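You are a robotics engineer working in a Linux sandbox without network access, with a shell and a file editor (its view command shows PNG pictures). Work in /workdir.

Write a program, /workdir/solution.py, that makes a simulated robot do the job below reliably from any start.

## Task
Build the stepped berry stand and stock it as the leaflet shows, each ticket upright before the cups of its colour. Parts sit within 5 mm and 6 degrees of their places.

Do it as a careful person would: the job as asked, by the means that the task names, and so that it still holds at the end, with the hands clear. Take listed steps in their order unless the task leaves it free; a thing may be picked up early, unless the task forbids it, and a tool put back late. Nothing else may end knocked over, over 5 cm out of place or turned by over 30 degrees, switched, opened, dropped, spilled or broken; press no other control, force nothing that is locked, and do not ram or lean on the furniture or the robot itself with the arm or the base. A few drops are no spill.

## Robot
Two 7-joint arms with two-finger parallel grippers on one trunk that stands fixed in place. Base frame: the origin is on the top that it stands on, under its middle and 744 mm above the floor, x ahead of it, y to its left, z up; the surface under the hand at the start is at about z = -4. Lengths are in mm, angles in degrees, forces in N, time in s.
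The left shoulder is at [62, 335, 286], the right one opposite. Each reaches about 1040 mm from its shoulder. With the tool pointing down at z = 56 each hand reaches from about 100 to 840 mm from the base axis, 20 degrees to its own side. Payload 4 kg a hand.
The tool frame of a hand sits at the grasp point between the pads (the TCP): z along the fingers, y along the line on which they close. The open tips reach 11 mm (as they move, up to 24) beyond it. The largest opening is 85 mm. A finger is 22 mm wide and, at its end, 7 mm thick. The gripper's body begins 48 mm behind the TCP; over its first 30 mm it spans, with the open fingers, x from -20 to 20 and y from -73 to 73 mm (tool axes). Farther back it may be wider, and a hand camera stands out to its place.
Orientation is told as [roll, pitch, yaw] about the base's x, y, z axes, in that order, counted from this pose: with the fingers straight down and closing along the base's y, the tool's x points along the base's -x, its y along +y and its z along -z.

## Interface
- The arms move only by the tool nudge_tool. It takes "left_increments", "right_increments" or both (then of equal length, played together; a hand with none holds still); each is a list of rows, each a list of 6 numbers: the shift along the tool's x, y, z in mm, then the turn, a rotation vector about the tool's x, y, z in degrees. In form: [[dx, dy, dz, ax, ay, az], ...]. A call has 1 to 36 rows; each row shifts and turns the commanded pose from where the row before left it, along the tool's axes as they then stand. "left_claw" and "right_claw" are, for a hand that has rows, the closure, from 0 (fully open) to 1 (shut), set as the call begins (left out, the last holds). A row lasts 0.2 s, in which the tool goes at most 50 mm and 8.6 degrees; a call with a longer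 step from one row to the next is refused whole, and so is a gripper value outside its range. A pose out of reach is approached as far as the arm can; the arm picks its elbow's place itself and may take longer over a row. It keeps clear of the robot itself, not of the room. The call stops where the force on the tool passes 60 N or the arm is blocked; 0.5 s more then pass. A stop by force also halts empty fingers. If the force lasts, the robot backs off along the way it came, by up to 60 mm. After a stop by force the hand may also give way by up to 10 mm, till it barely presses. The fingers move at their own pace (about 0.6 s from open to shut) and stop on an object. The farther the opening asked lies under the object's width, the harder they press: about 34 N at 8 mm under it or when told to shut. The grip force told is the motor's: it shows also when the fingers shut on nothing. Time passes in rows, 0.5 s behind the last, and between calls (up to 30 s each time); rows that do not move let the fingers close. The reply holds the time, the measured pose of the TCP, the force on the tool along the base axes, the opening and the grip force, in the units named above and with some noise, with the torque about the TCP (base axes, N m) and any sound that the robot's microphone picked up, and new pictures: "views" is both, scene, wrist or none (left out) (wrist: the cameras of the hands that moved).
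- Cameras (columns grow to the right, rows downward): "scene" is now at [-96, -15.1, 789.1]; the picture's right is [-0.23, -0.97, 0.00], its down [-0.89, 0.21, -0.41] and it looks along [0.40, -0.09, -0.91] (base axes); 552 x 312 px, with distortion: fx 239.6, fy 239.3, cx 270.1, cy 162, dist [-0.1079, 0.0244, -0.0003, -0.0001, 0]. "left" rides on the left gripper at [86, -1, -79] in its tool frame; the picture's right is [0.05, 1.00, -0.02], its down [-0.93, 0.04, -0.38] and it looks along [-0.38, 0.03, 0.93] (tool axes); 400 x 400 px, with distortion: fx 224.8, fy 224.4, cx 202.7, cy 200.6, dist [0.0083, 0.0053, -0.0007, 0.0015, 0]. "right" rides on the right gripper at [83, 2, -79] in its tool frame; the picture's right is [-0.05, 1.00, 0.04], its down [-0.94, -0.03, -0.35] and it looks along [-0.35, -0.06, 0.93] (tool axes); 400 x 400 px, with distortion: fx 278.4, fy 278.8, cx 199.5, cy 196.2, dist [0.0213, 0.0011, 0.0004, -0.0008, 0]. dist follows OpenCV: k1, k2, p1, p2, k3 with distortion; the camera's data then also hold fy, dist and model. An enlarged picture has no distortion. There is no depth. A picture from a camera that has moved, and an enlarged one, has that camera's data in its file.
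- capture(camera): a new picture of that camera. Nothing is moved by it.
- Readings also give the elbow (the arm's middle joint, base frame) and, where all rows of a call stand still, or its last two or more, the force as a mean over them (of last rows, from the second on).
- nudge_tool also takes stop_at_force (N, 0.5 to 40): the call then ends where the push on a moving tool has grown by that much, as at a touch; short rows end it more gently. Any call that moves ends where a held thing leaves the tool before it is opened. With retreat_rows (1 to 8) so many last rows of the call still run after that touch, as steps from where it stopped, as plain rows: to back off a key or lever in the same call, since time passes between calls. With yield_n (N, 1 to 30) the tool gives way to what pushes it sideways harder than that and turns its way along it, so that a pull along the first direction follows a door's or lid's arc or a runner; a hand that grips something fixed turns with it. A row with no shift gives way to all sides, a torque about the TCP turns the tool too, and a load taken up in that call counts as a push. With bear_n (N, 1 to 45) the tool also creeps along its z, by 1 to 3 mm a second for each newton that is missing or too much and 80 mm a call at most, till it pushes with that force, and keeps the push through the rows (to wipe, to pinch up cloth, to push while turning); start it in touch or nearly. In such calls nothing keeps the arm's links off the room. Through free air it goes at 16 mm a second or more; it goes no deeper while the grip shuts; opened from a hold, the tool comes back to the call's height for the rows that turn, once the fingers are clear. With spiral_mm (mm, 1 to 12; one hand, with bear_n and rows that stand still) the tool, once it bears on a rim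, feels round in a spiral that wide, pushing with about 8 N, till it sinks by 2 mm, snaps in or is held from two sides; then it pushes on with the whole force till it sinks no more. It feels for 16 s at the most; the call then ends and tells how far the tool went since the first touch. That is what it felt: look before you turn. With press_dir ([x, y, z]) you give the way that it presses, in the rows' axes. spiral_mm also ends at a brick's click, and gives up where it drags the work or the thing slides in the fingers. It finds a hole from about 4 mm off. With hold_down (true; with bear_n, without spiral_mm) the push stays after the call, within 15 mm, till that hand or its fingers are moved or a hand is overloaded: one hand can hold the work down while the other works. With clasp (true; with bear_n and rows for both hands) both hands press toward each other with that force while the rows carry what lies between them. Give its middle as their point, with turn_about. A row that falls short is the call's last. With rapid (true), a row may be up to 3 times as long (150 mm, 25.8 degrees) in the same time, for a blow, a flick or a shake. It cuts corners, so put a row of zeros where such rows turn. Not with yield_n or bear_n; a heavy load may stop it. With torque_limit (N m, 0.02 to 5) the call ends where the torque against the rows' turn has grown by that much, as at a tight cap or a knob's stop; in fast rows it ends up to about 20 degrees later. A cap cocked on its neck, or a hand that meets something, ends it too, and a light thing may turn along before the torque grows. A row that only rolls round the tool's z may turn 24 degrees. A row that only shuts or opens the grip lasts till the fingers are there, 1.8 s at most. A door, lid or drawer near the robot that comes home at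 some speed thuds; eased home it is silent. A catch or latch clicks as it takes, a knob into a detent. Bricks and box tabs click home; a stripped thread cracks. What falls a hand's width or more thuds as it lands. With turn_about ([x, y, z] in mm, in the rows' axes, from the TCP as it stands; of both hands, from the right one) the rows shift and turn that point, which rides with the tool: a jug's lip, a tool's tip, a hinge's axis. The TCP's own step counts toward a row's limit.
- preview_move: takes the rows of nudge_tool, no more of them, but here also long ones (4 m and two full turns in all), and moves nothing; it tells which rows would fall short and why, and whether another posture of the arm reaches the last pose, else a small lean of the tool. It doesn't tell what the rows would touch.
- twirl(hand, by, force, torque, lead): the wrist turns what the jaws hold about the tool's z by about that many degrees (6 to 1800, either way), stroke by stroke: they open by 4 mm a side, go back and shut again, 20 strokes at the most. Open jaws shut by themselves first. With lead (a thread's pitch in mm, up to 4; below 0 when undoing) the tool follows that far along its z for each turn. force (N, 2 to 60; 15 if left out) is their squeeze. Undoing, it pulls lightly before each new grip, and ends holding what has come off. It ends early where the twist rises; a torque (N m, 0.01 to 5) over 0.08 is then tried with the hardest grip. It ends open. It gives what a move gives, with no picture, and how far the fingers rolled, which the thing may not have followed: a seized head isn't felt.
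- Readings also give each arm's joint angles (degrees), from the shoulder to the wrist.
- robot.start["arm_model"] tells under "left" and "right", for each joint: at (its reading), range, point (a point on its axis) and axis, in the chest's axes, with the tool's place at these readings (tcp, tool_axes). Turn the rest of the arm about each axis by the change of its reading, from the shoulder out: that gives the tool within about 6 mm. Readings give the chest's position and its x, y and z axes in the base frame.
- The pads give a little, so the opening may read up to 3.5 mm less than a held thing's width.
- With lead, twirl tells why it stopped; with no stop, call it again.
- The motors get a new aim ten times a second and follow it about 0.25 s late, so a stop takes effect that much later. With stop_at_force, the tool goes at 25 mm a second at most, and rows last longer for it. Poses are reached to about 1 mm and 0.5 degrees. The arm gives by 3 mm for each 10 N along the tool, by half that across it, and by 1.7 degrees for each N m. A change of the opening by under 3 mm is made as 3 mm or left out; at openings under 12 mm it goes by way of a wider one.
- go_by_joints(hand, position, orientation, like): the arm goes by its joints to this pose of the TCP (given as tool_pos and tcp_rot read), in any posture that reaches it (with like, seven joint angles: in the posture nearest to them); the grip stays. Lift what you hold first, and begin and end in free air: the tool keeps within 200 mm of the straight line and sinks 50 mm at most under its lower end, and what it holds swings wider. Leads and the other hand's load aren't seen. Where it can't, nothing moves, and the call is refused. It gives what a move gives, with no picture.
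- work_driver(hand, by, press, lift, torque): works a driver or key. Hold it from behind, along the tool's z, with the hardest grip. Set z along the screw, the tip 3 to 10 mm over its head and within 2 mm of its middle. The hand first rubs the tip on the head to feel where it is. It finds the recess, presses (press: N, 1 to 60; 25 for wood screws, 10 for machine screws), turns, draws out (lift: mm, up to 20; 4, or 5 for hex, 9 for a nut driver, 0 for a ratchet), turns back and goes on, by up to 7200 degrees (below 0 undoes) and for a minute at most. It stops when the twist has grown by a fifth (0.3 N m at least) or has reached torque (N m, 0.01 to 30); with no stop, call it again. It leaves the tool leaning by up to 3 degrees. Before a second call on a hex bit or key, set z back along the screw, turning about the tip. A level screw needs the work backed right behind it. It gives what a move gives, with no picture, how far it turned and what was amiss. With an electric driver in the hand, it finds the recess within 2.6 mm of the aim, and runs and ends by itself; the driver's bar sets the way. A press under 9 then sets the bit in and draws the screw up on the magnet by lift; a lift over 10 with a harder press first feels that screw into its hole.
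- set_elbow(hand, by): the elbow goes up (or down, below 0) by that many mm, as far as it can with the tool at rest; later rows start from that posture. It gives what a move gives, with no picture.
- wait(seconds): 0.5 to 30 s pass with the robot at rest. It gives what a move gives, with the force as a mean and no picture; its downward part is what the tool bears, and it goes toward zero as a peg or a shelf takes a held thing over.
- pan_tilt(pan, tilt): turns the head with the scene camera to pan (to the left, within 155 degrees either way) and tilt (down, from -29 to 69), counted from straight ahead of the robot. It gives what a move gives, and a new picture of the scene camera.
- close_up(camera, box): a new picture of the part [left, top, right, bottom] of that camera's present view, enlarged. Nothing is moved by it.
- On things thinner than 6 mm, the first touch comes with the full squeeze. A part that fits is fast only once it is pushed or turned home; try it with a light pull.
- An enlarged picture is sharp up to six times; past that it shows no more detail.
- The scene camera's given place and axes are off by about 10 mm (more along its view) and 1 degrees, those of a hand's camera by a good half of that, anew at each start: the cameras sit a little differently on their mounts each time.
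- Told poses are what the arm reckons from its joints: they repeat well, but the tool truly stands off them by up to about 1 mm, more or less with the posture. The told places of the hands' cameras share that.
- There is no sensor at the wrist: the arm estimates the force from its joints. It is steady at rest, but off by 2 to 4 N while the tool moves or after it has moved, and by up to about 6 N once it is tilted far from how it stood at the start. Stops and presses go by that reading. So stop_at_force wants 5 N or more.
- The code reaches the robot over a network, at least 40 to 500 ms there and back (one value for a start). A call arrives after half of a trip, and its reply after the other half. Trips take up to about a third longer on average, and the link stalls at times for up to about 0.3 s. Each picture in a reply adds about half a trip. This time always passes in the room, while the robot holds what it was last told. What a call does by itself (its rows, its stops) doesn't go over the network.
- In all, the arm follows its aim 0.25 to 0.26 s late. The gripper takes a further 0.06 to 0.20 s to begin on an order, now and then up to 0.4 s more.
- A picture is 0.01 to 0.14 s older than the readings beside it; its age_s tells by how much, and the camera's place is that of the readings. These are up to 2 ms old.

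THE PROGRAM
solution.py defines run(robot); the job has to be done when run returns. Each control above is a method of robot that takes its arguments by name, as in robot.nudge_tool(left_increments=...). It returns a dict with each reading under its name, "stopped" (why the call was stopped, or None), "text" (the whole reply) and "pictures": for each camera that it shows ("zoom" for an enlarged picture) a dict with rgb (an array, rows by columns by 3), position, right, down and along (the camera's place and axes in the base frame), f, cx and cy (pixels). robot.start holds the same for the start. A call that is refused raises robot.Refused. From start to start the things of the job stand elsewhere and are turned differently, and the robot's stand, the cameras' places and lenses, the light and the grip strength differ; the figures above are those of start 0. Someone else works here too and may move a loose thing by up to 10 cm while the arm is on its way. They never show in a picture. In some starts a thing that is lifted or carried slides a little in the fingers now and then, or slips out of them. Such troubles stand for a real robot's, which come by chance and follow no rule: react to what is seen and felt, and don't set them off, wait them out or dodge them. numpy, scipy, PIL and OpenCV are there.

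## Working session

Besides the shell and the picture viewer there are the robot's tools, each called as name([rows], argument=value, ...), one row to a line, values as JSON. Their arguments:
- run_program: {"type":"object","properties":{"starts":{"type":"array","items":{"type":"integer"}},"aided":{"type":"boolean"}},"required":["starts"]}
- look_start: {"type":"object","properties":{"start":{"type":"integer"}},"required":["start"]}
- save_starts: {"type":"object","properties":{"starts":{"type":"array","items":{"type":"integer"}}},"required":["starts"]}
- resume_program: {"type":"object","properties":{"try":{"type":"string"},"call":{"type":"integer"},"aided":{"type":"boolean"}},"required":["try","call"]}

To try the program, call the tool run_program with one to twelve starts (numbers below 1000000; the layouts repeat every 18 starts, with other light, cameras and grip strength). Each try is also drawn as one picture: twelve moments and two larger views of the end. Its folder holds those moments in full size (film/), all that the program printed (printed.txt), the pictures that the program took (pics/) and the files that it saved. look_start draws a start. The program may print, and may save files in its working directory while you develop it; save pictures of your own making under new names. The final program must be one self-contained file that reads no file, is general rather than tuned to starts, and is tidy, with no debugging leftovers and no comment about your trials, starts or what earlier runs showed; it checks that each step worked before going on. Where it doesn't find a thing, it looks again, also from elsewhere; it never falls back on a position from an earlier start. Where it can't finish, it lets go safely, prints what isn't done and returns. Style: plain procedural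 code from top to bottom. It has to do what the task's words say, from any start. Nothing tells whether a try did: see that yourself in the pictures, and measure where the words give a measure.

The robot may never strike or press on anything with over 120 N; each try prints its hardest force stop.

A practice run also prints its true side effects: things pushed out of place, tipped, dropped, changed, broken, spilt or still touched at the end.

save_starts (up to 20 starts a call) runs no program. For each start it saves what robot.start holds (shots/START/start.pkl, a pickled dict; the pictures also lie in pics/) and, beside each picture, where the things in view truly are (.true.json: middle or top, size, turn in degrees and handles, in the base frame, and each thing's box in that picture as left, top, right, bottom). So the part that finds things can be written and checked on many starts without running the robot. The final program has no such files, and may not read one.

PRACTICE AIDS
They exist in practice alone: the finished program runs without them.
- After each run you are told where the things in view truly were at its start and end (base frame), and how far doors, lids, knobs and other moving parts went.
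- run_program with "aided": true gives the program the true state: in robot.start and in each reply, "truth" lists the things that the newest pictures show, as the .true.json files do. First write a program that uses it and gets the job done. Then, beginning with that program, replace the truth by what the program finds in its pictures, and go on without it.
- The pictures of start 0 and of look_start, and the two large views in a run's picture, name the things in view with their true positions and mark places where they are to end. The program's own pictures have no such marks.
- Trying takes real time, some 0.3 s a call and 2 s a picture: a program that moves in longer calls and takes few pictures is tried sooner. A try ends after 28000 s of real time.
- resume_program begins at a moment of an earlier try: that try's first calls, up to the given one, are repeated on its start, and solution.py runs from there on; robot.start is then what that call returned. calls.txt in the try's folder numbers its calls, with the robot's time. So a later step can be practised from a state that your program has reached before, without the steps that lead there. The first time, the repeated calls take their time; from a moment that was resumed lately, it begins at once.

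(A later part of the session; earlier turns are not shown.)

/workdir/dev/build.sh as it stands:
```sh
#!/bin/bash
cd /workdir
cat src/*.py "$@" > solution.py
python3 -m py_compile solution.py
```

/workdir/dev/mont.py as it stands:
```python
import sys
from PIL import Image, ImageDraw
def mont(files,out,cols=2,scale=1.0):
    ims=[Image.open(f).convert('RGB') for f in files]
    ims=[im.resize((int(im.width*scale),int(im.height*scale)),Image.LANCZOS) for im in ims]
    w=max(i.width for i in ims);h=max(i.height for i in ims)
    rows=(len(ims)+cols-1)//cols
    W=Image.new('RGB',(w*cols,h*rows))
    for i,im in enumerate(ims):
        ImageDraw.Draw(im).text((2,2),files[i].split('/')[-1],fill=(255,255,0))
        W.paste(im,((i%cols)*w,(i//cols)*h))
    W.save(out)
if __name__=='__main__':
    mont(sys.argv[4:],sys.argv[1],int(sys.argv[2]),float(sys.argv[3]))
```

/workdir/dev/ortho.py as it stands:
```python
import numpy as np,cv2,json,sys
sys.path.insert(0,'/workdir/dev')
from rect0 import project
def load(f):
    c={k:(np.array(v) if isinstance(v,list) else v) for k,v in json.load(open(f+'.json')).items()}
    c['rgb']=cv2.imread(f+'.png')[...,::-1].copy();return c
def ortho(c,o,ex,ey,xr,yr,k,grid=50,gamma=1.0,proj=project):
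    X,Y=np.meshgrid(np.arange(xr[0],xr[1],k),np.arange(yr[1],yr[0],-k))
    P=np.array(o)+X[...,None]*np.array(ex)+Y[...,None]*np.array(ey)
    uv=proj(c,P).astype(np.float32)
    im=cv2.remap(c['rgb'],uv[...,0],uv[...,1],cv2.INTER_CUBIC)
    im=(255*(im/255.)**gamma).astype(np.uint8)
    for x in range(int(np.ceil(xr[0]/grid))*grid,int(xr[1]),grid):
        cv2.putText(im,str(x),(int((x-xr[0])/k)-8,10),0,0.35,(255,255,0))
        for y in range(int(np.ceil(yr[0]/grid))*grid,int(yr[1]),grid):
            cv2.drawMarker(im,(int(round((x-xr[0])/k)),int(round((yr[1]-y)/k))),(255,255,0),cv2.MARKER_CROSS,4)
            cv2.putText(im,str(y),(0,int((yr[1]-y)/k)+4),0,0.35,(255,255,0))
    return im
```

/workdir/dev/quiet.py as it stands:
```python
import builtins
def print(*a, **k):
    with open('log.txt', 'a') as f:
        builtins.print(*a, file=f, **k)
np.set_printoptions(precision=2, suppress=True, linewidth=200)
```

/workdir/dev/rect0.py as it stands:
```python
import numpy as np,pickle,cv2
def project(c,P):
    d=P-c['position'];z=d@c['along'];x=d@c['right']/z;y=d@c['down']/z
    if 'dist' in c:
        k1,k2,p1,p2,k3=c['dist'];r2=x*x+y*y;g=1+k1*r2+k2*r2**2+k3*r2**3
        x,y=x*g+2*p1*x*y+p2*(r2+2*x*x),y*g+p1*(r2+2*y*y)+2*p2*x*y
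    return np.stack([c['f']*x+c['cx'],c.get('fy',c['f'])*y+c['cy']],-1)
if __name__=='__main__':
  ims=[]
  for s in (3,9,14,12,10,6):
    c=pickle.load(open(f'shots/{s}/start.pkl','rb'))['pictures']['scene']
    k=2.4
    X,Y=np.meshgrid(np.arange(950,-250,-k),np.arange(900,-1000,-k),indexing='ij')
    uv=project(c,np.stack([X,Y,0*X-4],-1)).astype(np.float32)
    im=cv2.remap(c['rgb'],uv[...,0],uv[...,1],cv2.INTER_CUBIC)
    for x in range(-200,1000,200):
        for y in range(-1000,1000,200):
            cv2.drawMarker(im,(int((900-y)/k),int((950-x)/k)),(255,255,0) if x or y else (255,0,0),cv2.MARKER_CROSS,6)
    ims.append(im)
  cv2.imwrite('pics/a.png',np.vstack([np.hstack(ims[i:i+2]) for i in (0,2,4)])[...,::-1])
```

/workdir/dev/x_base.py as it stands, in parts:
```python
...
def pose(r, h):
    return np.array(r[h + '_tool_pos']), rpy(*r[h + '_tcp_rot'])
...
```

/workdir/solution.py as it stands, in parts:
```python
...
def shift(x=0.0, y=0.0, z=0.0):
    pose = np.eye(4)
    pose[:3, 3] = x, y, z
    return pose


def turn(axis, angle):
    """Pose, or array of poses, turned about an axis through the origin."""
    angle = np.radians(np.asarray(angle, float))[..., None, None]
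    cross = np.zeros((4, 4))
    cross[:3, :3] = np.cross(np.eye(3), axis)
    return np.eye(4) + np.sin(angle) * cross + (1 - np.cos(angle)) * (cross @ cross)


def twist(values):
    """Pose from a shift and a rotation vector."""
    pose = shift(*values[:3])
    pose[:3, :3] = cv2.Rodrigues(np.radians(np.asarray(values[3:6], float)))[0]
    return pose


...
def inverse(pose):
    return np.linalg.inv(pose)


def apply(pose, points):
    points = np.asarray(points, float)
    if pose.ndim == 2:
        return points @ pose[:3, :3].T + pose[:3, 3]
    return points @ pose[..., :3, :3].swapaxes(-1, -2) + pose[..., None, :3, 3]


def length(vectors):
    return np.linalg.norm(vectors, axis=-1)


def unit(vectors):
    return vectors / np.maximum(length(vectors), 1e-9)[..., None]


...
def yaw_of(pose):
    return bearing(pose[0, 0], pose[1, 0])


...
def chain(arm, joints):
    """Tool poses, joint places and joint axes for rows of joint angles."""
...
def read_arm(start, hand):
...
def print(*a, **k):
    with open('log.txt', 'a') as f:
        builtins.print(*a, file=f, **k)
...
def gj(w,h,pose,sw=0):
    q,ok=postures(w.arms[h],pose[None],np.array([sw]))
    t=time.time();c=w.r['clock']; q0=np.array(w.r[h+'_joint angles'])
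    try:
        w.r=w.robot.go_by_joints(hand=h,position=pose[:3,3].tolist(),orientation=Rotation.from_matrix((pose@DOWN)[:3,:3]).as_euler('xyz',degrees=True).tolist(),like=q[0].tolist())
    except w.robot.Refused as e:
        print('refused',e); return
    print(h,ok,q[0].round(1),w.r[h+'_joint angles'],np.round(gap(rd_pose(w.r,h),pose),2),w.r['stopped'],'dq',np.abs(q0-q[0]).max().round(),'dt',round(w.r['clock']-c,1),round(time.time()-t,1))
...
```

run_program(starts=[7,8], aided=true)

```text
start 7: the program ran to its end; ended at 212 s after 81 calls; force stops 0; side effects: none; picture: runs/006_start7/film.png
truly, at the start (base frame, mm): grooved plinth middle [368.0, -36.0, 8.0], turned -97.0 degrees; stepped side middle [560.0, 278.0, 58.0], turned 63.0 degrees; stepped side middle [608.0, 254.0, 58.0], turned 63.0 degrees; cup tread middle [201.0, 293.0, -3.0], turned 81.0 degrees; cup tread middle [319.0, 358.0, -3.0], turned -102.0 degrees; cup tread middle [445.0, 294.0, -3.0], turned -105.0 degrees; cranberry cup middle [177.0, -87.0, 26.0], turned 75.0 degrees; cranberry cup middle [353.0, -294.0, 26.0], turned -91.0 degrees; cranberry cup middle [265.0, -329.0, 26.0], turned 169.0 degrees; cranberry ticket middle [439.0, -354.0, 16.0], turned -98.0 degrees; blueberry cup middle [531.0, -306.0, 26.0], turned 112.0 degrees; blueberry cup middle [609.0, -430.0, 26.0], turned 5.0 degrees; blueberry cup middle [174.0, -217.0, 26.0], turned 99.0 degrees; blueberry ticket middle [427.0, -433.0, 16.0], turned 82.0 degrees; gooseberry cup middle [147.0, 110.0, 26.0], turned -50.0 degrees; gooseberry cup middle [154.0, -368.0, 26.0], turned 163.0 degrees
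truly, at the end (base frame, mm): grooved plinth middle [368.0, -36.0, 8.0], turned -97.0 degrees; stepped side middle [560.0, 278.0, 58.0], turned 63.0 degrees; stepped side middle [608.0, 254.0, 58.0], turned 63.0 degrees; cup tread middle [201.0, 293.0, -3.0], turned 81.0 degrees; cup tread middle [319.0, 358.0, -3.0], turned -102.0 degrees; cup tread middle [445.0, 294.0, -3.0], turned -105.0 degrees; cranberry cup middle [177.0, -87.0, 26.0], turned 75.0 degrees; cranberry cup middle [353.0, -294.0, 26.0], turned -91.0 degrees; cranberry cup middle [265.0, -329.0, 26.0], turned 169.0 degrees; cranberry ticket middle [439.0, -354.0, 16.0], turned -98.0 degrees; blueberry cup middle [531.0, -306.0, 26.0], turned 112.0 degrees; blueberry cup middle [609.0, -430.0, 26.0], turned 5.0 degrees; blueberry cup middle [174.0, -217.0, 26.0], turned 99.0 degrees; blueberry ticket middle [427.0, -433.0, 16.0], turned 82.0 degrees; gooseberry cup middle [147.0, 110.0, 26.0], turned -50.0 degrees; gooseberry cup middle [154.0, -368.0, 26.0], turned 163.0 degrees

start 8: the program ran to its end; ended at 208 s after 81 calls; force stops 0; side effects: none; picture: runs/006_start8/film.png
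truly, at the start (base frame, mm): grooved plinth middle [396.0, 38.0, 14.0], turned -21.0 degrees; stepped side middle [576.0, 355.0, 56.0], turned 73.0 degrees; stepped side middle [620.0, 342.0, 56.0], turned 73.0 degrees; cup tread middle [207.0, 398.0, 4.0], turned -121.0 degrees; cup tread middle [373.0, 366.0, 4.0], turned -96.0 degrees; cup tread middle [474.0, 421.0, 4.0], turned -109.0 degrees; cranberry cup middle [166.0, -338.0, 28.0], turned -75.0 degrees; cranberry cup middle [576.0, -322.0, 28.0], turned -45.0 degrees; cranberry cup middle [375.0, -246.0, 28.0], turned -57.0 degrees; cranberry ticket middle [446.0, -271.0, 20.0], turned -96.0 degrees; blueberry cup middle [111.0, 93.0, 28.0], turned -148.0 degrees; blueberry cup middle [341.0, -196.0, 28.0], turned -163.0 degrees; blueberry cup middle [297.0, -364.0, 28.0], turned -156.0 degrees; blueberry ticket middle [439.0, -339.0, 20.0], turned 84.0 degrees; gooseberry cup middle [209.0, 136.0, 28.0], turned -40.0 degrees; gooseberry cup middle [255.0, -217.0, 28.0], turned 61.0 degrees
truly, at the end (base frame, mm): grooved plinth middle [396.0, 38.0, 14.0], turned -21.0 degrees; stepped side middle [576.0, 355.0, 56.0], turned 73.0 degrees; stepped side middle [620.0, 342.0, 56.0], turned 73.0 degrees; cup tread middle [207.0, 398.0, 4.0], turned -121.0 degrees; cup tread middle [373.0, 366.0, 4.0], turned -96.0 degrees; cup tread middle [474.0, 421.0, 4.0], turned -109.0 degrees; cranberry cup middle [166.0, -338.0, 28.0], turned -75.0 degrees; cranberry cup middle [576.0, -322.0, 28.0], turned -45.0 degrees; cranberry cup middle [375.0, -246.0, 28.0], turned -57.0 degrees; cranberry ticket middle [446.0, -271.0, 20.0], turned -96.0 degrees; blueberry cup middle [111.0, 93.0, 28.0], turned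 -148.0 degrees; blueberry cup middle [341.0, -196.0, 28.0], turned -163.0 degrees; blueberry cup middle [297.0, -364.0, 28.0], turned -156.0 degrees; blueberry ticket middle [439.0, -339.0, 20.0], turned 84.0 degrees; gooseberry cup middle [209.0, 136.0, 28.0], turned -40.0 degrees; gooseberry cup middle [255.0, -217.0, 28.0], turned 61.0 degrees
```

```bash
cd /workdir; grep -v 'True.*None' runs/006*/log.txt; R=runs/006_start7/pics; F=($(ls $R/*zoom.png)); echo ${#F[@]}; python3 dev/mont.py pics/b.png 4 1 ${F[@]:2:1} ${F[@]:5:2} ${F[@]:8:3} ${F[@]:13:1} ${F[@]:19:2} ${F[@]:22:7}
```

```text
runs/006_start8/log.txt:right [ True] [-31.9  30.5   0.  121.2 -36.6  54.8 -29.5] [-28.4, 29.6, -2.1, 121.7, -36.9, 53.6, -31.5] [30.1   3.19] stopped (right hand): the arm was blocked (forearm on something outside); the commanded pose is now the measured one dq 109.0 dt 7.3 3.7
29
```

View /workdir/pics/b.png

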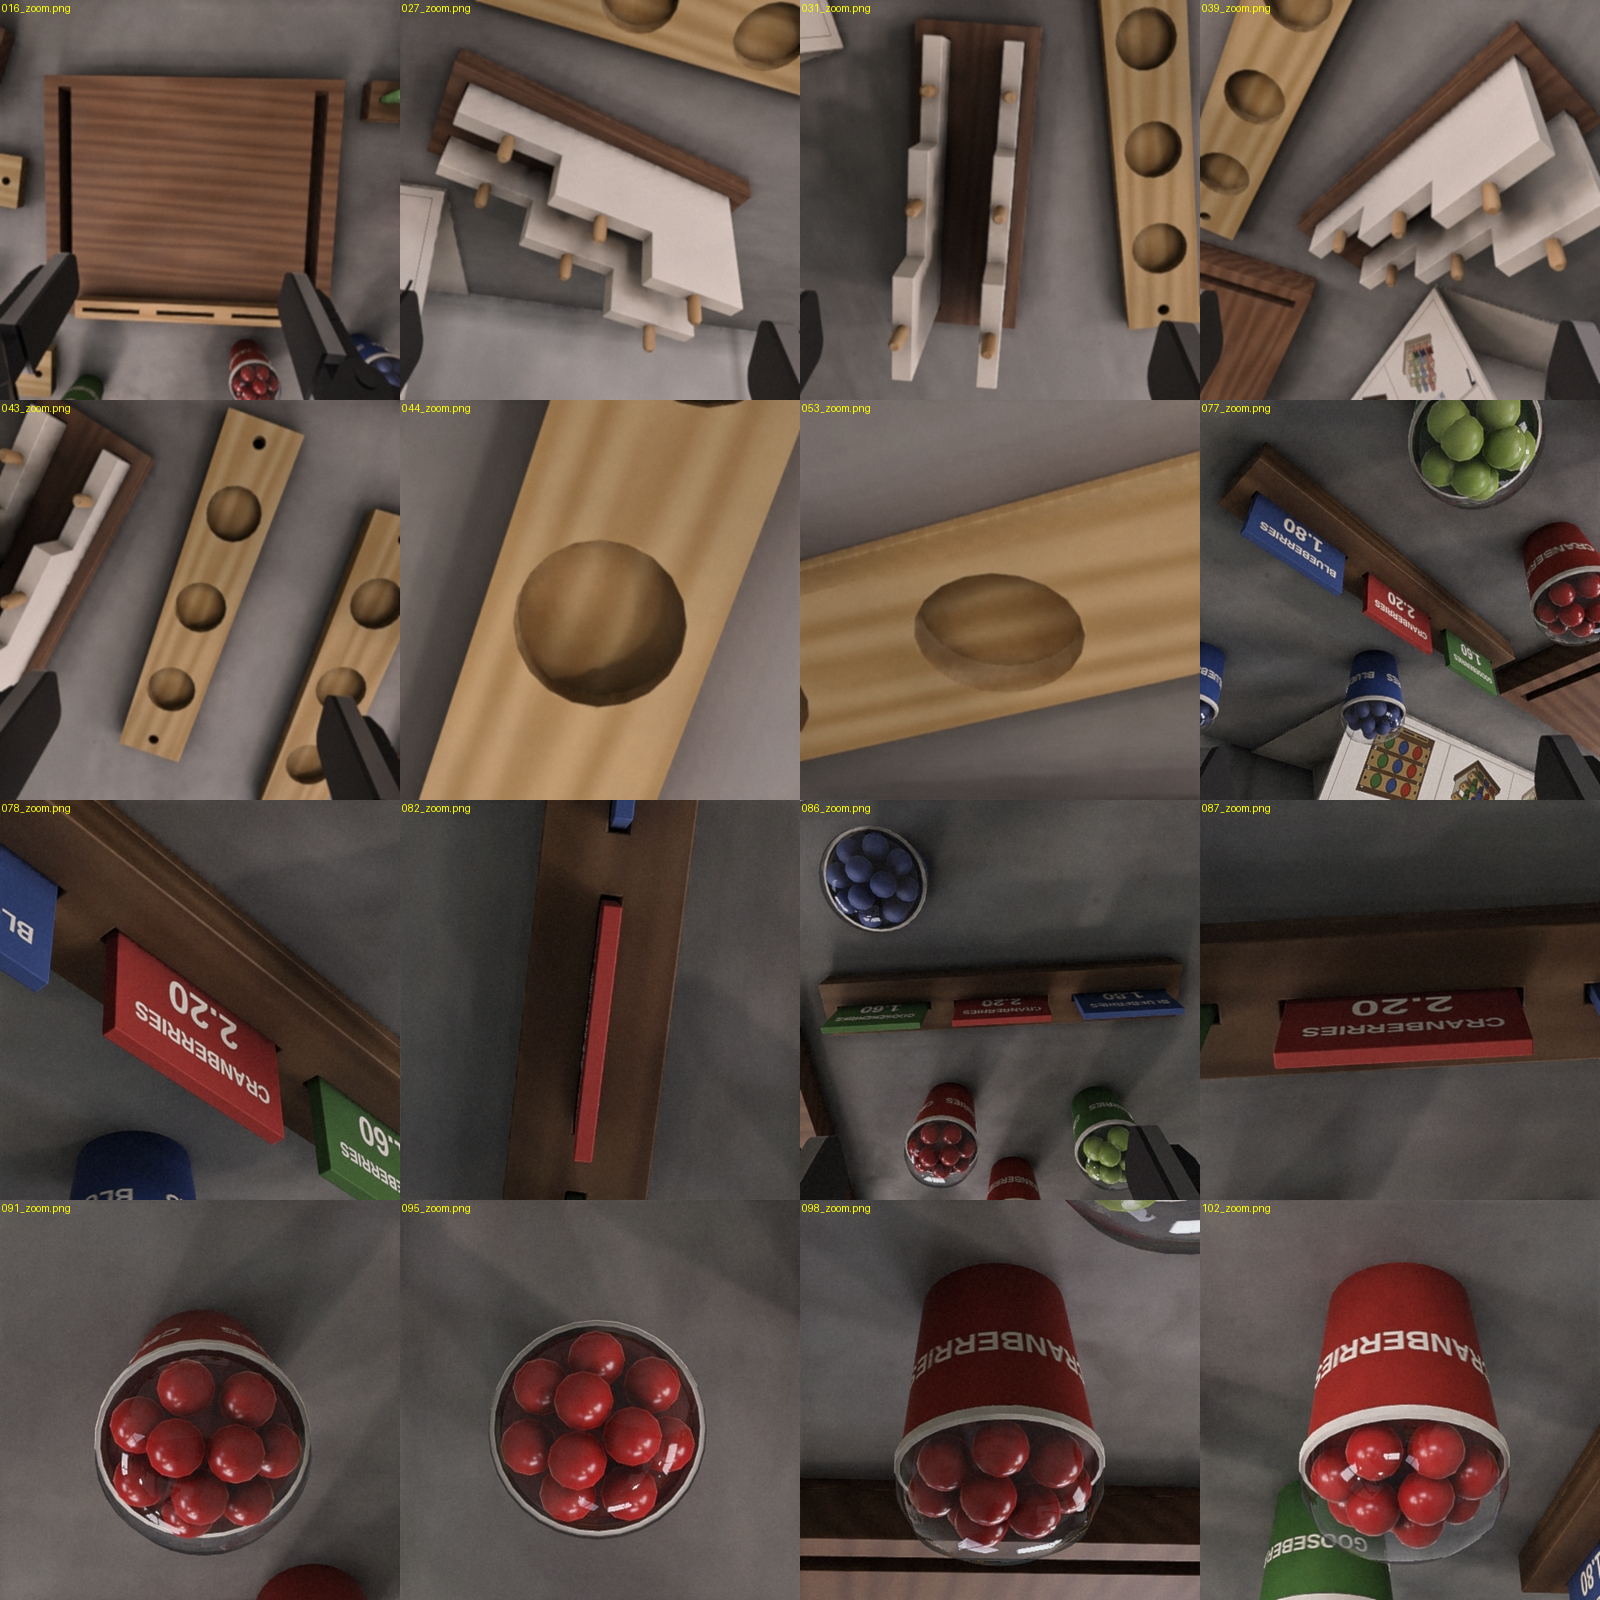

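```bash
cd /workdir
python3 - <<'EOF'
import sys,pickle;sys.path.insert(0,'dev')
from ortho import *
st,pics=pickle.load(open('runs/006_start7/data.pkl','rb'))
s=312/288
def ax(y): y=np.radians(y);return s*np.array([np.cos(y),np.sin(y),0]),s*np.array([-np.sin(y),np.cos(y),0])
ex,ey=ax(-97)
a=ortho(pics[2],[368,-36,10],ex,ey,(-160,160),(-135,135),0.4,20)
ex,ey=ax(63)
b=ortho(pics[5],np.array([560,278,-6])+6*ey,ex,[0,0,s],(-150,150),(-10,130),0.4,20)
ex,ey=ax(-105)
c=ortho(pics[9],[445,294,4],ex,ey,(-150,150),(-40,40),0.4,20)
bc=np.vstack([b,c]);bc=np.vstack([bc,np.zeros((a.shape[0]-bc.shape[0],bc.shape[1],3),np.uint8)])
cv2.imwrite('pics/a.png',np.hstack([a,bc])[...,::-1])
EOF
```

```text
(no output)
```

View /workdir/pics/a.png

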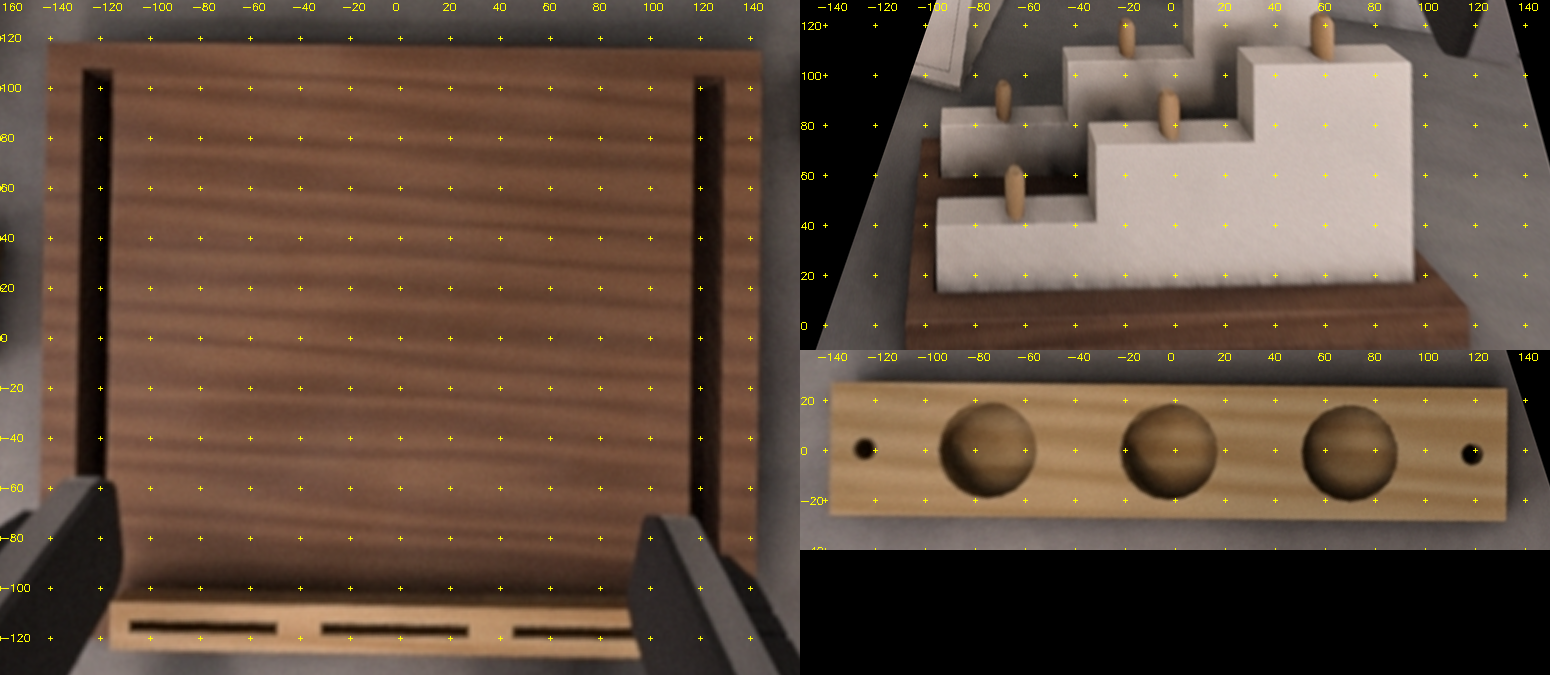

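```bash
cd /workdir; cat > src/00_head.py <<'EOF'
"""Builds the stepped berry stand and stocks it as the leaflet shows.

Lengths are in mm and angles in degrees. A pose is a 4 x 4 matrix in the base frame.
"""
from types import SimpleNamespace

import cv2
import numpy as np
from scipy import ndimage
from scipy.spatial.transform import Rotation

HANDS = ("left", "right")
X, Y, Z = np.eye(3)
DOWN = np.diag([-1.0, 1.0, -1.0, 1.0])

# Proportions of the kit; its size is measured. A part's origin is the middle of its foot, x runs along it.
# The plinth's ticket rail lies toward -y, a side's highest step toward +x.
PLINTH = SimpleNamespace(length=288, width=240, height=20, groove_x=123, groove_y=9, groove_length=197, groove_width=13,
                         rail_y=-108, rail_length=220, rail_width=18, rail_top=34, pitch=74, slot_length=57,
                         slot_width=4.8)
SIDE = SimpleNamespace(run=65.4, thickness=12, low=41, rise=32, peg_radius=3.7, peg_height=12)
TREAD = SimpleNamespace(length=274, width=53.5, height=13, hole_x=123, hole_radius=4.3, pitch=74, pocket_radius=19.5)
TICKET = SimpleNamespace(length=55.6, thickness=4, height=39.6)
CUP = SimpleNamespace(foot_radius=17.5, neck_radius=22.5, neck=45, rim_radius=23.6, rim=47, height=65.3)

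# Weights of red, green and blue that rise across an edge toward the named surface.
BRIGHT = np.array([0.33, 0.34, 0.33])
WOODEN = np.array([1.0, 0.0, -1.0])
CHALKY = np.array([0.0, 0.3, 0.7])
COLOURS = {"red": np.array([0.8, -0.8, 0.0]), "green": np.array([-0.7, 1.5, -0.8]), "blue": np.array([-0.6, -0.5, 1.1])}


class Trouble(Exception):
    """A step did not work out."""


EOF
cat > src/20_shapes.py <<'EOF'
# ---------------------------------------------------------------- shapes of the parts

def block(low, high, rounding=0.0):
    """A box with rounded edges as one row: axes, middle, half sizes, rounding."""
    low, high = np.asarray(low, float), np.asarray(high, float)
    return np.r_[np.eye(3).ravel(), (low + high) / 2, np.abs(high - low) / 2 - rounding, rounding]


def rod(a, b, radius):
    along = unit(np.subtract(b, a))
    side = unit(np.cross(along, np.eye(3)[np.argmin(np.abs(along))]))
    return np.r_[side, np.cross(along, side), along, np.add(a, b) / 2, 0, 0, length(np.subtract(b, a)) / 2, radius]


def moved(blocks, pose, scale=1.0):
    blocks = np.reshape(blocks, (-1, 16))
    axes = blocks[:, :9].reshape(-1, 3, 3) @ pose[:3, :3].T
    return np.c_[axes.reshape(-1, 9), apply(pose, blocks[:, 9:12] * scale), blocks[:, 12:] * scale]


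def within_blocks(points, blocks):
    """Coordinates of points in the axes of each block."""
    axes = blocks[:, :9].reshape(-1, 3, 3)
    local = points @ axes.reshape(-1, 3).T - np.einsum("nij,nj->ni", axes, blocks[:, 9:12]).ravel()
    return local.reshape(*points.shape[:-1], -1, 3)


def oblong(x, y, z, size_x, size_y):
    return np.array([[-1, -1, 0], [1, -1, 0], [1, 1, 0], [-1, 1, 0]]) * [size_x / 2, size_y / 2, 0] + [x, y, z]


def circle(x, y, z, radius, count=32):
    angle = np.arange(count) * 2 * np.pi / count
    return np.c_[x + radius * np.cos(angle), y + radius * np.sin(angle), np.full(count, z)]


def edge(a, b, inner, outer, tint, spacing):
    """Samples of an edge that shows while the face on its left is seen and the other is not.

    A row holds the place, the edge's direction, the two faces' normals and the colour weights.
    """
    count = max(1, round(length(b - a) / spacing))
    share = (np.arange(count)[:, None] + 1) / (count + 1)
    return np.c_[a + (b - a) * share, np.tile(np.r_[unit(b - a), inner, outer, tint], (count, 1))]


def solid_edges(low, high, tint, spacing, parts="low high wall"):
    """Outline samples of the solid between two rings that run anticlockwise as seen from beyond the second."""
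    up = unit(high.mean(0) - low.mean(0))
    walls = unit(np.cross(np.roll(low, -1, 0) - low, high - low))
    rows = []
    for i, wall in enumerate(walls):
        j = (i + 1) % len(walls)
        for part, a, b, other in (("low", low[i], low[j], -up), ("high", high[j], high[i], up),
                                  ("wall", low[j], high[j], walls[j])):
            if part in parts:
                rows += [edge(a, b, wall, other, tint, spacing), edge(b, a, other, wall, tint, spacing)]
    return np.vstack(rows)


def ring_edges(ring, tint, spacing):
    """Samples of a patch or hole on an upward face."""
    return np.vstack([edge(a, b, Z, -Z, tint, spacing) for a, b in zip(ring, np.roll(ring, -1, 0))])


def plinth_shape():
    p = PLINTH
    edges = [solid_edges(oblong(0, 0, 0, p.length, p.width), oblong(0, 0, p.height, p.length, p.width), WOODEN, 14),
             ring_edges(oblong(0, p.rail_y, p.rail_top, p.rail_length, p.rail_width), BRIGHT, 10)]
    for i in (-1, 1):
        edges.append(ring_edges(oblong(i * p.groove_x, p.groove_y, p.height, p.groove_width, p.groove_length), -BRIGHT, 5))
    for i in (-1, 0, 1):
        edges.append(ring_edges(oblong(i * p.pitch, p.rail_y, p.rail_top, p.slot_length, p.slot_width), -BRIGHT, 6))
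    blocks = [block([-p.length / 2, -p.width / 2, 0], [p.length / 2, p.width / 2, p.height]),
              block([-p.rail_length / 2, p.rail_y - p.rail_width / 2, 0],
                    [p.rail_length / 2, p.rail_y + p.rail_width / 2, p.rail_top])]
    return np.vstack(edges), np.array(blocks)


def side_shape():
    s = SIDE
    profile, edges, blocks = [[-1.5 * s.run, 0, 0]], [], []
    for i in range(3):
        x, top = (i - 1) * s.run, s.low + i * s.rise
        profile += [[x - s.run / 2, 0, top], [x + s.run / 2, 0, top]]
        edges.append(solid_edges(circle(x, 0, top, s.peg_radius, 16), circle(x, 0, top + 0.75 * s.peg_height, s.peg_radius, 16),
                                 WOODEN, 3, "wall"))
        blocks += [block([x - s.run / 2, -s.thickness / 2, 0], [1.5 * s.run, s.thickness / 2, top]),
                   block([x - 2.7, -2.7, top], [x + 2.7, 2.7, top + s.peg_height])]
    profile = np.array(profile + [[1.5 * s.run, 0, 0]])
    edges.append(solid_edges(profile - Y * s.thickness / 2, profile + Y * s.thickness / 2, CHALKY, 4))
    return np.vstack(edges), np.array(blocks)


def tread_shape():
    t = TREAD
    edges = [solid_edges(oblong(0, 0, 0, t.length, t.width), oblong(0, 0, t.height, t.length, t.width), WOODEN, 8)]
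    edges += [ring_edges(circle(i * t.pitch, 0, t.height, t.pocket_radius), -BRIGHT, 8) for i in (-1, 0, 1)]
    edges += [ring_edges(circle(i * t.hole_x, 0, t.height, t.hole_radius, 16), -BRIGHT, 8) for i in (-1, 1)]
    return np.vstack(edges), np.array([block([-t.length / 2, -t.width / 2, 0], [t.length / 2, t.width / 2, t.height])])


def ticket_shape(tint):
    t = TICKET
    edges = solid_edges(oblong(0, 0, 0, t.length, t.thickness), oblong(0, 0, t.height, t.length, t.thickness), tint, 2)
    return edges, np.array([block([-t.length / 2, -t.thickness / 2, 0], [t.length / 2, t.thickness / 2, t.height])])


def cup_shape(tint):
    c = CUP
    collar = circle(0, 0, c.neck, c.rim_radius, 48)
    edges = [solid_edges(circle(0, 0, 0, c.foot_radius), circle(0, 0, c.neck, c.neck_radius), tint, 3, "low wall"),
             solid_edges(collar, circle(0, 0, c.rim, c.rim_radius, 48), BRIGHT, 8, "low high")]
    return np.vstack(edges), np.array([block([-14, -14, c.rim], [14, 14, 0.93 * c.height])])


def new_thing(kind, pose=None, colour=None):
    shape = {"plinth": plinth_shape, "side": side_shape, "tread": tread_shape, "ticket": ticket_shape, "cup": cup_shape}[kind]
    edges, core = shape(COLOURS[colour]) if colour else shape()
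    blocks = np.array([rod(8 * Z, (CUP.height - 21) * Z, CUP.rim_radius)]) if kind == "cup" else core
    return SimpleNamespace(kind=kind, colour=colour, name=f"{colour or ''} {kind}".strip(), pose=pose, edges=edges,
                           core=core, blocks=blocks, seat=None)


# ---------------------------------------------------------------- shape of the robot

def tip_reach(opening):
    """How far the finger tips stand out beyond the tool's middle."""
    return 24 - 57 * (1 - np.sqrt(1 - ((opening / 2 - 6) / 57) ** 2))


def hand_blocks(opening):
    tip, half = tip_reach(opening), opening / 2
    blocks = [block([-20, -67 - opening / 14, -105], [20, 67 + opening / 14, -48], 8),
              block([-38, -40, -200], [38, 40, -96], 20),
              block([-54, -17, -121], [-30, 17, -82]),
              block([64, -17, -116], [103, 17, -78], 8),
              block([36, -48, -170], [81, 48, -136], 6)]
    for sign in (-1, 1):
        blocks += [block([-11, sign * half, tip - 38], [11, sign * (half + 7), tip]),
                   block([-11, sign * half, tip - 40], [11, sign * (half + 13.5), tip - 6]),
                   block([-19.5, sign * (half - 1), -60], [19.5, sign * (half + 35), tip - 38], 7)]
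    return np.array(blocks)


def arm_blocks(w, hand):
    arm = w.arms[hand]
    tool, places, _ = (value[0] for value in chain(arm, w.reading[hand + "_joint angles"]))
    bones = [arm.shoulder * [1, 1, 0], arm.shoulder, places[3], places[5], places[6]]
    limbs = [rod(a, b, radius) for a, b, radius in zip(bones, bones[1:], (50, 60, 52, 44))]
    return np.vstack([limbs, moved(hand_blocks(w.reading[hand + "_width"]), tool)])


def mast_blocks():
    return np.array([block([-50, -50, -60], [50, 50, 34], 20), block([-75, -28, 20], [72, 28, 88], 4),
                     rod([0, 0, 70], [-160, 0, 780], 22), rod([-160, 0, 790], [-110, 0, 790], 75)])


EOF
cat > src/30_see.py <<'EOF'
# ---------------------------------------------------------------- fitting shapes to pictures

def lens(view, correction):
    """Matrix from the base frame to pixels; the correction is shift, turn and change of focal length in percent."""
    focal = view.focal * (1 + correction[6] / 100)
    inner = np.array([[focal, 0, view.middle[0], 0], [0, focal, view.middle[1], 0], [0, 0, 1, 0], [0, 0, 0, 1]])
    return inner @ inverse(view.pose @ twist(correction))


def lens_of(w, view):
    return lens(view, w.correction[view.camera])


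def eye_of(w, view):
    return (view.pose @ twist(w.correction[view.camera]))[:3, 3]


def project(matrix, points):
    seen = apply(matrix, points)
    return seen[..., :2] / np.maximum(seen[..., 2:], 1e-3) - 1e6 * (seen[..., 2:] < 10)


def on_level(w, view, pixels, level):
    """Where the rays through pixels meet a level plane."""
    pixels, eye = np.asarray(pixels, float), eye_of(w, view)
    rays = apply(inverse(lens_of(w, view)), np.concatenate([pixels, np.ones_like(pixels[..., :1])], -1)) - eye
    return eye + rays * (level - eye[2]) / np.minimum(rays[..., 2:], -1e-3)


def in_picture(view, pixels, border=3):
    return ((pixels > border) & (pixels < np.array(view.image.shape[1::-1]) - 1 - border)).all(-1)


def sample(image, pixels):
    flat = np.clip(pixels, -9, 9999).astype(np.float32).reshape(-1, 2)
    padded = np.resize(flat, (len(flat) // 1024 + 1, 1024, 2))
    values = cv2.remap(image, padded, None, cv2.INTER_LINEAR, borderMode=cv2.BORDER_REPLICATE)
    return values.reshape(-1, *image.shape[2:])[:len(flat)].reshape(*pixels.shape[:-1], *image.shape[2:])


def hidden(points, eye, blocks, margin):
    """Which points have a block between them and the eye."""
    if not len(points) or not len(blocks):
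        return np.zeros(len(points), bool)
    start = within_blocks(points, blocks)
    way = within_blocks(eye, blocks) - start + 1e-9
    half = blocks[:, 12:15] + blocks[:, 15:] + margin
    a, b = (-half - start) / way, (half - start) / way
    return (np.maximum(np.minimum(a, b).max(-1), 0) < np.minimum(np.maximum(a, b).min(-1), 0.9)).any(-1)


def sized(pose, scale):
    return pose @ np.diag([scale, scale, scale, 1.0])


def visible_edges(w, view, thing, pose):
    """The thing's edge samples that the view should show."""
    eye, placed = eye_of(w, view), sized(pose, w.scale)
    own_eye = apply(inverse(placed), eye)
    toward = unit(own_eye - thing.edges[:, :3])
    edges = thing.edges[((toward * thing.edges[:, 6:9]).sum(1) > 0) & ((toward * thing.edges[:, 9:12]).sum(1) <= 0)
                        & (np.abs((toward * thing.edges[:, 3:6]).sum(1)) < 0.96)]
    edges = edges[in_picture(view, project(lens_of(w, view) @ placed, edges[:, :3]))]
    others = [moved(other.blocks, other.pose, w.scale) for other in w.things if other is not thing and other.pose is not None]
    points = apply(placed, edges[:, :3])
    return edges[~(hidden(edges[:, :3], own_eye, thing.core, -0.15) | hidden(points, eye, view.robot, 1.5)
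                   | hidden(points, eye, np.vstack([np.empty((0, 16))] + others), -0.3))]


def edge_pixels(matrix, edges):
    """Pixels of edge samples and the directions from them into their faces."""
    pixels = project(matrix, edges[:, :3])
    along = unit(project(matrix, edges[:, :3] + 0.2 * edges[:, 3:6]) - pixels)
    return pixels, along[..., ::-1] * [1, -1]


def find_steps(view, pixels, inward, tints, reach):
    """Offset and strength of the colour step nearest to each expected edge point."""
    offsets = np.arange(-reach - 3, reach + 3.01, 0.5)
    sideways = inward[:, None, None, ::-1] * [1, -1] * np.array([-1.5, -0.5, 0.5, 1.5])[:, None]
    colours = sample(view.image, pixels[:, None, None] + inward[:, None, None] * offsets[:, None, None] + sideways).mean(2)
    slope = ndimage.gaussian_filter1d((colours * tints[:, None]).sum(-1), 1.8, axis=1, order=1) * 2
    slope /= colours.mean((1, 2))[:, None] + 15
    before, middle, after = slope[:, 4:-6], slope[:, 5:-5], slope[:, 6:-4]
    peaks = np.where((middle >= before) & (middle > after), np.maximum(middle, 0), 0)
    best = np.arange(len(pixels)), np.argmax(peaks / (1 + (offsets[5:-5] / reach) ** 2), 1)
    fine = 0.25 * (after[best] - before[best]) / np.maximum(2 * middle[best] - before[best] - after[best], 1e-9)
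    return offsets[5:-5][best[1]] + np.clip(fine, -0.25, 0.25), peaks[best]


def fit(sights, matrices, spread, reaches):
    """Finds the unknowns that lay edge samples on the pictures' edges.

    sights pairs views with samples, matrices(unknowns) gives each pair's projection and spread says how far
    the unknowns may stray from zero. Returns them, their uncertainty and the share of samples found per pair.
    """
    spread = np.asarray(spread, float)
    values = np.zeros(len(spread))
    for reach in reaches:
        found, weights = [], []
        for (view, edges), matrix in zip(sights, matrices(values)):
            pixels, inward = edge_pixels(matrix, edges)
            offset, strength = find_steps(view, pixels, inward, edges[:, 12:], reach)
            found.append((edges[:, :3], pixels + inward * offset[:, None], inward))
            weights.append(np.clip((strength - 0.008) / 0.05, 0, 1))
        weights = np.concatenate(weights)

        def misses(unknowns):
            return np.concatenate([((project(matrix, points) - pixels) * inward).sum(1)
                                   for (points, pixels, inward), matrix in zip(found, matrices(unknowns))])

        miss = misses(values)
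        rates = np.stack([misses(values + 0.001 * step) - miss for step in np.diag(spread)], 1) / 0.001
        for tolerance in reach * np.array([0.8, 0.5, 0.3, 0.25]):
            weighted = rates.T * (weights / (1 + (miss / tolerance) ** 2) ** 2 / (3 * tolerance) ** 2)
            doubt = np.linalg.inv(weighted @ rates + np.eye(len(spread)))
            step = -doubt @ (weighted @ miss + values / spread)
            values, miss = values + step * spread, miss + rates @ step
    good = np.split((np.abs(miss) < 1.2) & (weights > 0.1), np.cumsum([len(edges) for _, edges in sights])[:-1])
    return values, np.sqrt(np.diag(doubt)) * spread, np.array([hits.mean() for hits in good])


EOF
cat > dev/off.py <<'EOF'
import sys,pickle;sys.path.insert(0,'/workdir')
import solution as S
from solution import *
np.set_printoptions(precision=2,suppress=True,linewidth=200)
def world(st):
    return SimpleNamespace(reading=st,arms={h:read_arm(st,h) for h in HANDS},correction={c:np.zeros(7) for c in HANDS+('scene',)},scale=1.0,things=[])
def mkview(w,p):
    P=shift(*p['position']);P[:3,:3]=Rotation.from_matrix(np.array([p['right'],p['down'],p['along']]).T).as_matrix()
    w.reading=p['read']
    return SimpleNamespace(camera=p['cam'],pose=P,focal=p['f'],middle=np.array([p['cx'],p['cy']]),image=p['rgb'].astype(np.float32),robot=np.vstack([arm_blocks(w,h) for h in HANDS]+[mast_blocks()]))
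def draw(w,v,things,k=2):
    im=cv2.resize(np.clip(v.image,0,255).astype(np.uint8),None,fx=k,fy=k,interpolation=cv2.INTER_CUBIC)
    for t in things:
        e=visible_edges(w,v,t,t.pose)
        for u in project(lens_of(w,v)@sized(t.pose,w.scale),e[:,:3]):
            cv2.circle(im,tuple(int(round(x)) for x in ((u+.5)*k-.5)*8),7,(0,255,255),-1,cv2.LINE_AA,3)
    return im
def sheet(ims,cols,out='/workdir/pics/a.png'):
    h=max(i.shape[0] for i in ims);wd=max(i.shape[1] for i in ims)
    W=np.zeros((h*((len(ims)+cols-1)//cols),wd*cols,3),np.uint8)
    for i,im in enumerate(ims): W[i//cols*h:i//cols*h+im.shape[0],i%cols*wd:i%cols*wd+im.shape[1]]=im
    cv2.imwrite(out,W[...,::-1])
COL={'cran':'red','blue':'blue','goos':'green'}
def from_truth(t):
    k=t['name'].split()[-1]
    return new_thing(k,shift(*t['centre'][:2],t['foot_top_z'][0])@turn(Z,t['yaw']),COL.get(t['name'][:4]))
def flat(x): return twist([x[0],x[1],x[2],0,0,x[3]])
EOF
cat > dev/geo.py <<'EOF'
from off import *
def dimfit(w,views,thing,ns,names,cal=False,reaches=(5,3,2,2,2)):
    # joint fit of pose, dimensions, edge bias (and cameras)
    for reach in reaches:
        base=new_thing(thing.kind,None,thing.colour); thing.edges=np.c_[base.edges,np.arange(len(base.edges))]; thing.core=base.core
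        F=[];W=[]
        for v in views:
            e=visible_edges(w,v,thing,thing.pose);px,inw=edge_pixels(lens_of(w,v)@sized(thing.pose,w.scale),e)
            o,s=find_steps(v,px,inw,e[:,12:15],reach);F.append((v,e[:,15].astype(int),px+inw*o[:,None],inw));W.append(np.clip((s-.008)/.05,0,1))
        W=np.concatenate(W);n=len(names)
        def res(x):
            for i,k in enumerate(names): setattr(ns,k,getattr(ns,k)+x[6+i])
            E=new_thing(thing.kind,None,thing.colour).edges if np.any(x[6:6+n]) else base.edges
            for i,k in enumerate(names): setattr(ns,k,getattr(ns,k)-x[6+i])
            out=[]
            for v,idx,px,inw in F:
                j=HANDS.index(v.camera)
                c=w.correction[v.camera]+(x[6+n+7*j:13+n+7*j] if cal else 0)
                out.append(((project(lens(v,c)@sized(thing.pose@flat(x),w.scale),E[idx,:3])-px)*inw).sum(1)+x[4+j]*np.round(E[idx,12:15].sum(1)))
            return np.concatenate(out)
        N=6+n+14*cal;r=res(np.zeros(N));J=np.stack([res(d*1e-4)-r for d in np.eye(N)],1)/1e-4
        x=np.zeros(N);pr=np.full(N,1e-3);pr[4:6]=1e-3 if cal else 1e6
        for tol in reach*np.array([.8,.5,.3,.25]):
            ww=W/(1+(r/tol)**2)**2;C=np.linalg.inv(J.T*ww@J+np.diag(pr));d=-C@(J.T*ww@r);x+=d;r=r+J@d
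        thing.pose=thing.pose@flat(x)
        for i,k in enumerate(names): setattr(ns,k,getattr(ns,k)+x[6+i])
        if cal:
            for j,h in enumerate(HANDS): w.correction[h]=w.correction[h]+x[6+n+7*j:13+n+7*j]
    thing.edges=new_thing(thing.kind,None,thing.colour).edges
    print(thing.kind,thing.pose[:3,3],round(yaw_of(thing.pose),2),'bias',x[4:6],'med',np.median(np.abs(r)).round(2),' '.join(f'{k}={getattr(ns,k):.2f}' for k in names))
if __name__=='__main__':
  for f in sys.argv[1:]:
    st,pics=pickle.load(open(f+'/data.pkl','rb'));w=world(st);V=[mkview(w,p) for p in pics]
    T=st['truth'];get=lambda n:[t for t in T if n in t['name']]
    pl=from_truth(get('plinth')[0]);w.scale=get('plinth')[0]['size'][0]/288
    w.things=[from_truth(t) for t in T[1:]]
    vs=V[:5]+V[14:19]
    print('true',pl.pose[:3,3],yaw_of(pl.pose),w.scale)
    x,sd,sup=fit([(v,visible_edges(w,v,pl,pl.pose)) for v in vs],lambda x:[lens(v,x[4+7*HANDS.index(v.camera):][:7])@sized(pl.pose@flat(x),w.scale) for v in vs],[5,5,5,2]+[5,5,5,1,1,1,1]*2,(12,10,6,4,3,2))
    pl.pose=pl.pose@flat(x);w.correction['left']=x[4:11];w.correction['right']=x[11:]
    print(x,sup)
    dimfit(w,vs,pl,PLINTH,list(vars(PLINTH)),True);print(w.correction)
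    w.things.append(pl)
    def pick(t): return min(w.things,key=lambda a:length(a.pose[:2,3]-t['centre'][:2]))
    sd=pick(get('side')[0]);tr=pick(max(get('tread'),key=lambda t:t['centre'][0]));tk=pick(get('cranberry ticket')[0])
    cu=pick(min(get('berry cup'),key=lambda t:length(np.array(t['centre'][:2])-[360,-300])))
    for t in (sd,tk): w.things.append(SimpleNamespace(blocks=block([-120,-15,-4],[120,15,16]),pose=t.pose))
    for t,vv,ns,names in ((sd,V[5:9],SIDE,['run','thickness','rise','peg_radius']),(tr,V[9:14],TREAD,list(vars(TREAD))),(tk,V[19:25],TICKET,['length','thickness']),(cu,V[25:29],CUP,list(vars(CUP))[:-1])):
        print('  true',t.pose[:3,3],yaw_of(t.pose).round());dimfit(w,vv,t,ns,names,False,(8,5,3,2,2))
    sheet([draw(w,V[i],[t],1.3) for i,t in ((1,pl),(16,pl),(5,sd),(9,tr),(20,tk),(27,cu))],3)
EOF
dev/build.sh; python3 dev/geo.py runs/006_start8 runs/006_start7
```

```text
true [396.  38.  -2.] -21.0 0.9305555555555556
[-0.1   0.96  0.23  0.12  3.09  2.11  4.17  0.56 -0.12 -0.53  0.24  2.08  2.68 -0.26 -0.01  0.16 -0.31  0.18] [0.94 0.97 0.92 0.97 0.86 0.96 0.91 0.92 0.9  0.9 ]
plinth [396.07  38.66  -1.52] -20.44 bias [-0.11 -0.19] med 0.12 length=286.14 width=238.33 height=21.09 groove_x=122.39 groove_y=11.02 groove_length=196.47 groove_width=12.69 rail_y=-107.74 rail_length=217.17 rail_width=17.82 rail_top=32.94 pitch=73.04 slot_length=56.86 slot_width=4.80
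{'left': array([ 2.73,  1.07,  3.07,  0.37, -0.04, -0.94,  0.76]), 'right': array([ 1.98,  1.99, -0.3 , -0.18,  0.2 , -0.77,  0.4 ]), 'scene': array([0., 0., 0., 0., 0., 0., 0.])}
  true [576. 355.   2.] 73.0
side [575.75 355.75  -2.08] 73.71 bias [0. 0.] med 0.16 run=65.05 thickness=12.19 rise=31.30 peg_radius=3.84
  true [474. 421.  -2.] -109.0
tread [473.76 422.2   -0.58] -107.83 bias [-0.  0.] med 0.2 length=272.30 width=53.65 height=11.98 hole_x=122.20 hole_radius=4.42 pitch=72.87 pocket_radius=19.68
  true [ 446. -271.    1.] -96.0
ticket [ 446.56 -270.58    2.47] -95.14 bias [0. 0.] med 0.28 length=54.95 thickness=3.46
  true [ 375. -246.   -2.] -57.0
cup [ 374.67 -244.82   -1.88] -40.09 bias [ 0. -0.] med 0.37 foot_radius=17.07 neck_radius=22.27 neck=43.65 rim_radius=23.49 rim=46.82
true [368. -36. -10.] -97.0 1.0833333333333333
[ 0.02  0.34  0.16 -0.42  0.79 -2.41 -4.47  0.07 -0.05 -0.34  0.7  -0.29 -7.25 -2.8  -0.53  0.17  0.27  0.77] [0.96 1.   1.   0.99 1.   1.   1.   1.   0.96 1.  ]
plinth [368.32 -36.1  -11.2 ] -97.49 bias [-0.42 -0.2 ] med 0.12 length=284.18 width=237.09 height=22.14 groove_x=121.59 groove_y=10.48 groove_length=195.56 groove_width=12.77 rail_y=-107.17 rail_length=215.72 rail_width=17.43 rail_top=33.88 pitch=72.65 slot_length=56.51 slot_width=4.83
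{'left': array([ 1.15, -2.44, -5.  ,  0.05, -0.11, -0.27,  1.61]), 'right': array([-0.43, -7.59, -2.76, -0.6 ,  0.19,  0.34,  1.5 ]), 'scene': array([0., 0., 0., 0., 0., 0., 0.])}
  true [560. 278.  -6.] 63.0
side [560.43 278.47 -10.03] 62.41 bias [-0.  0.] med 0.2 run=64.61 thickness=11.86 rise=31.29 peg_radius=3.85
  true [445. 294. -10.] -105.0
tread [445.15 294.3   -8.44] -105.3 bias [-0.  0.] med 0.27 length=270.89 width=53.85 height=11.46 hole_x=121.53 hole_radius=4.19 pitch=72.37 pocket_radius=19.42
  true [ 439. -354.   -6.] -98.0
ticket [ 439.62 -353.99   -6.08] -98.82 bias [0. 0.] med 0.12 length=54.58 thickness=4.06
  true [ 353. -294.  -10.] -91.0
cup [ 353.21 -294.13   -9.51] -51.92 bias [ 0. -0.] med 0.61 foot_radius=17.65 neck_radius=22.55 neck=42.83 rim_radius=23.61 rim=44.67
```

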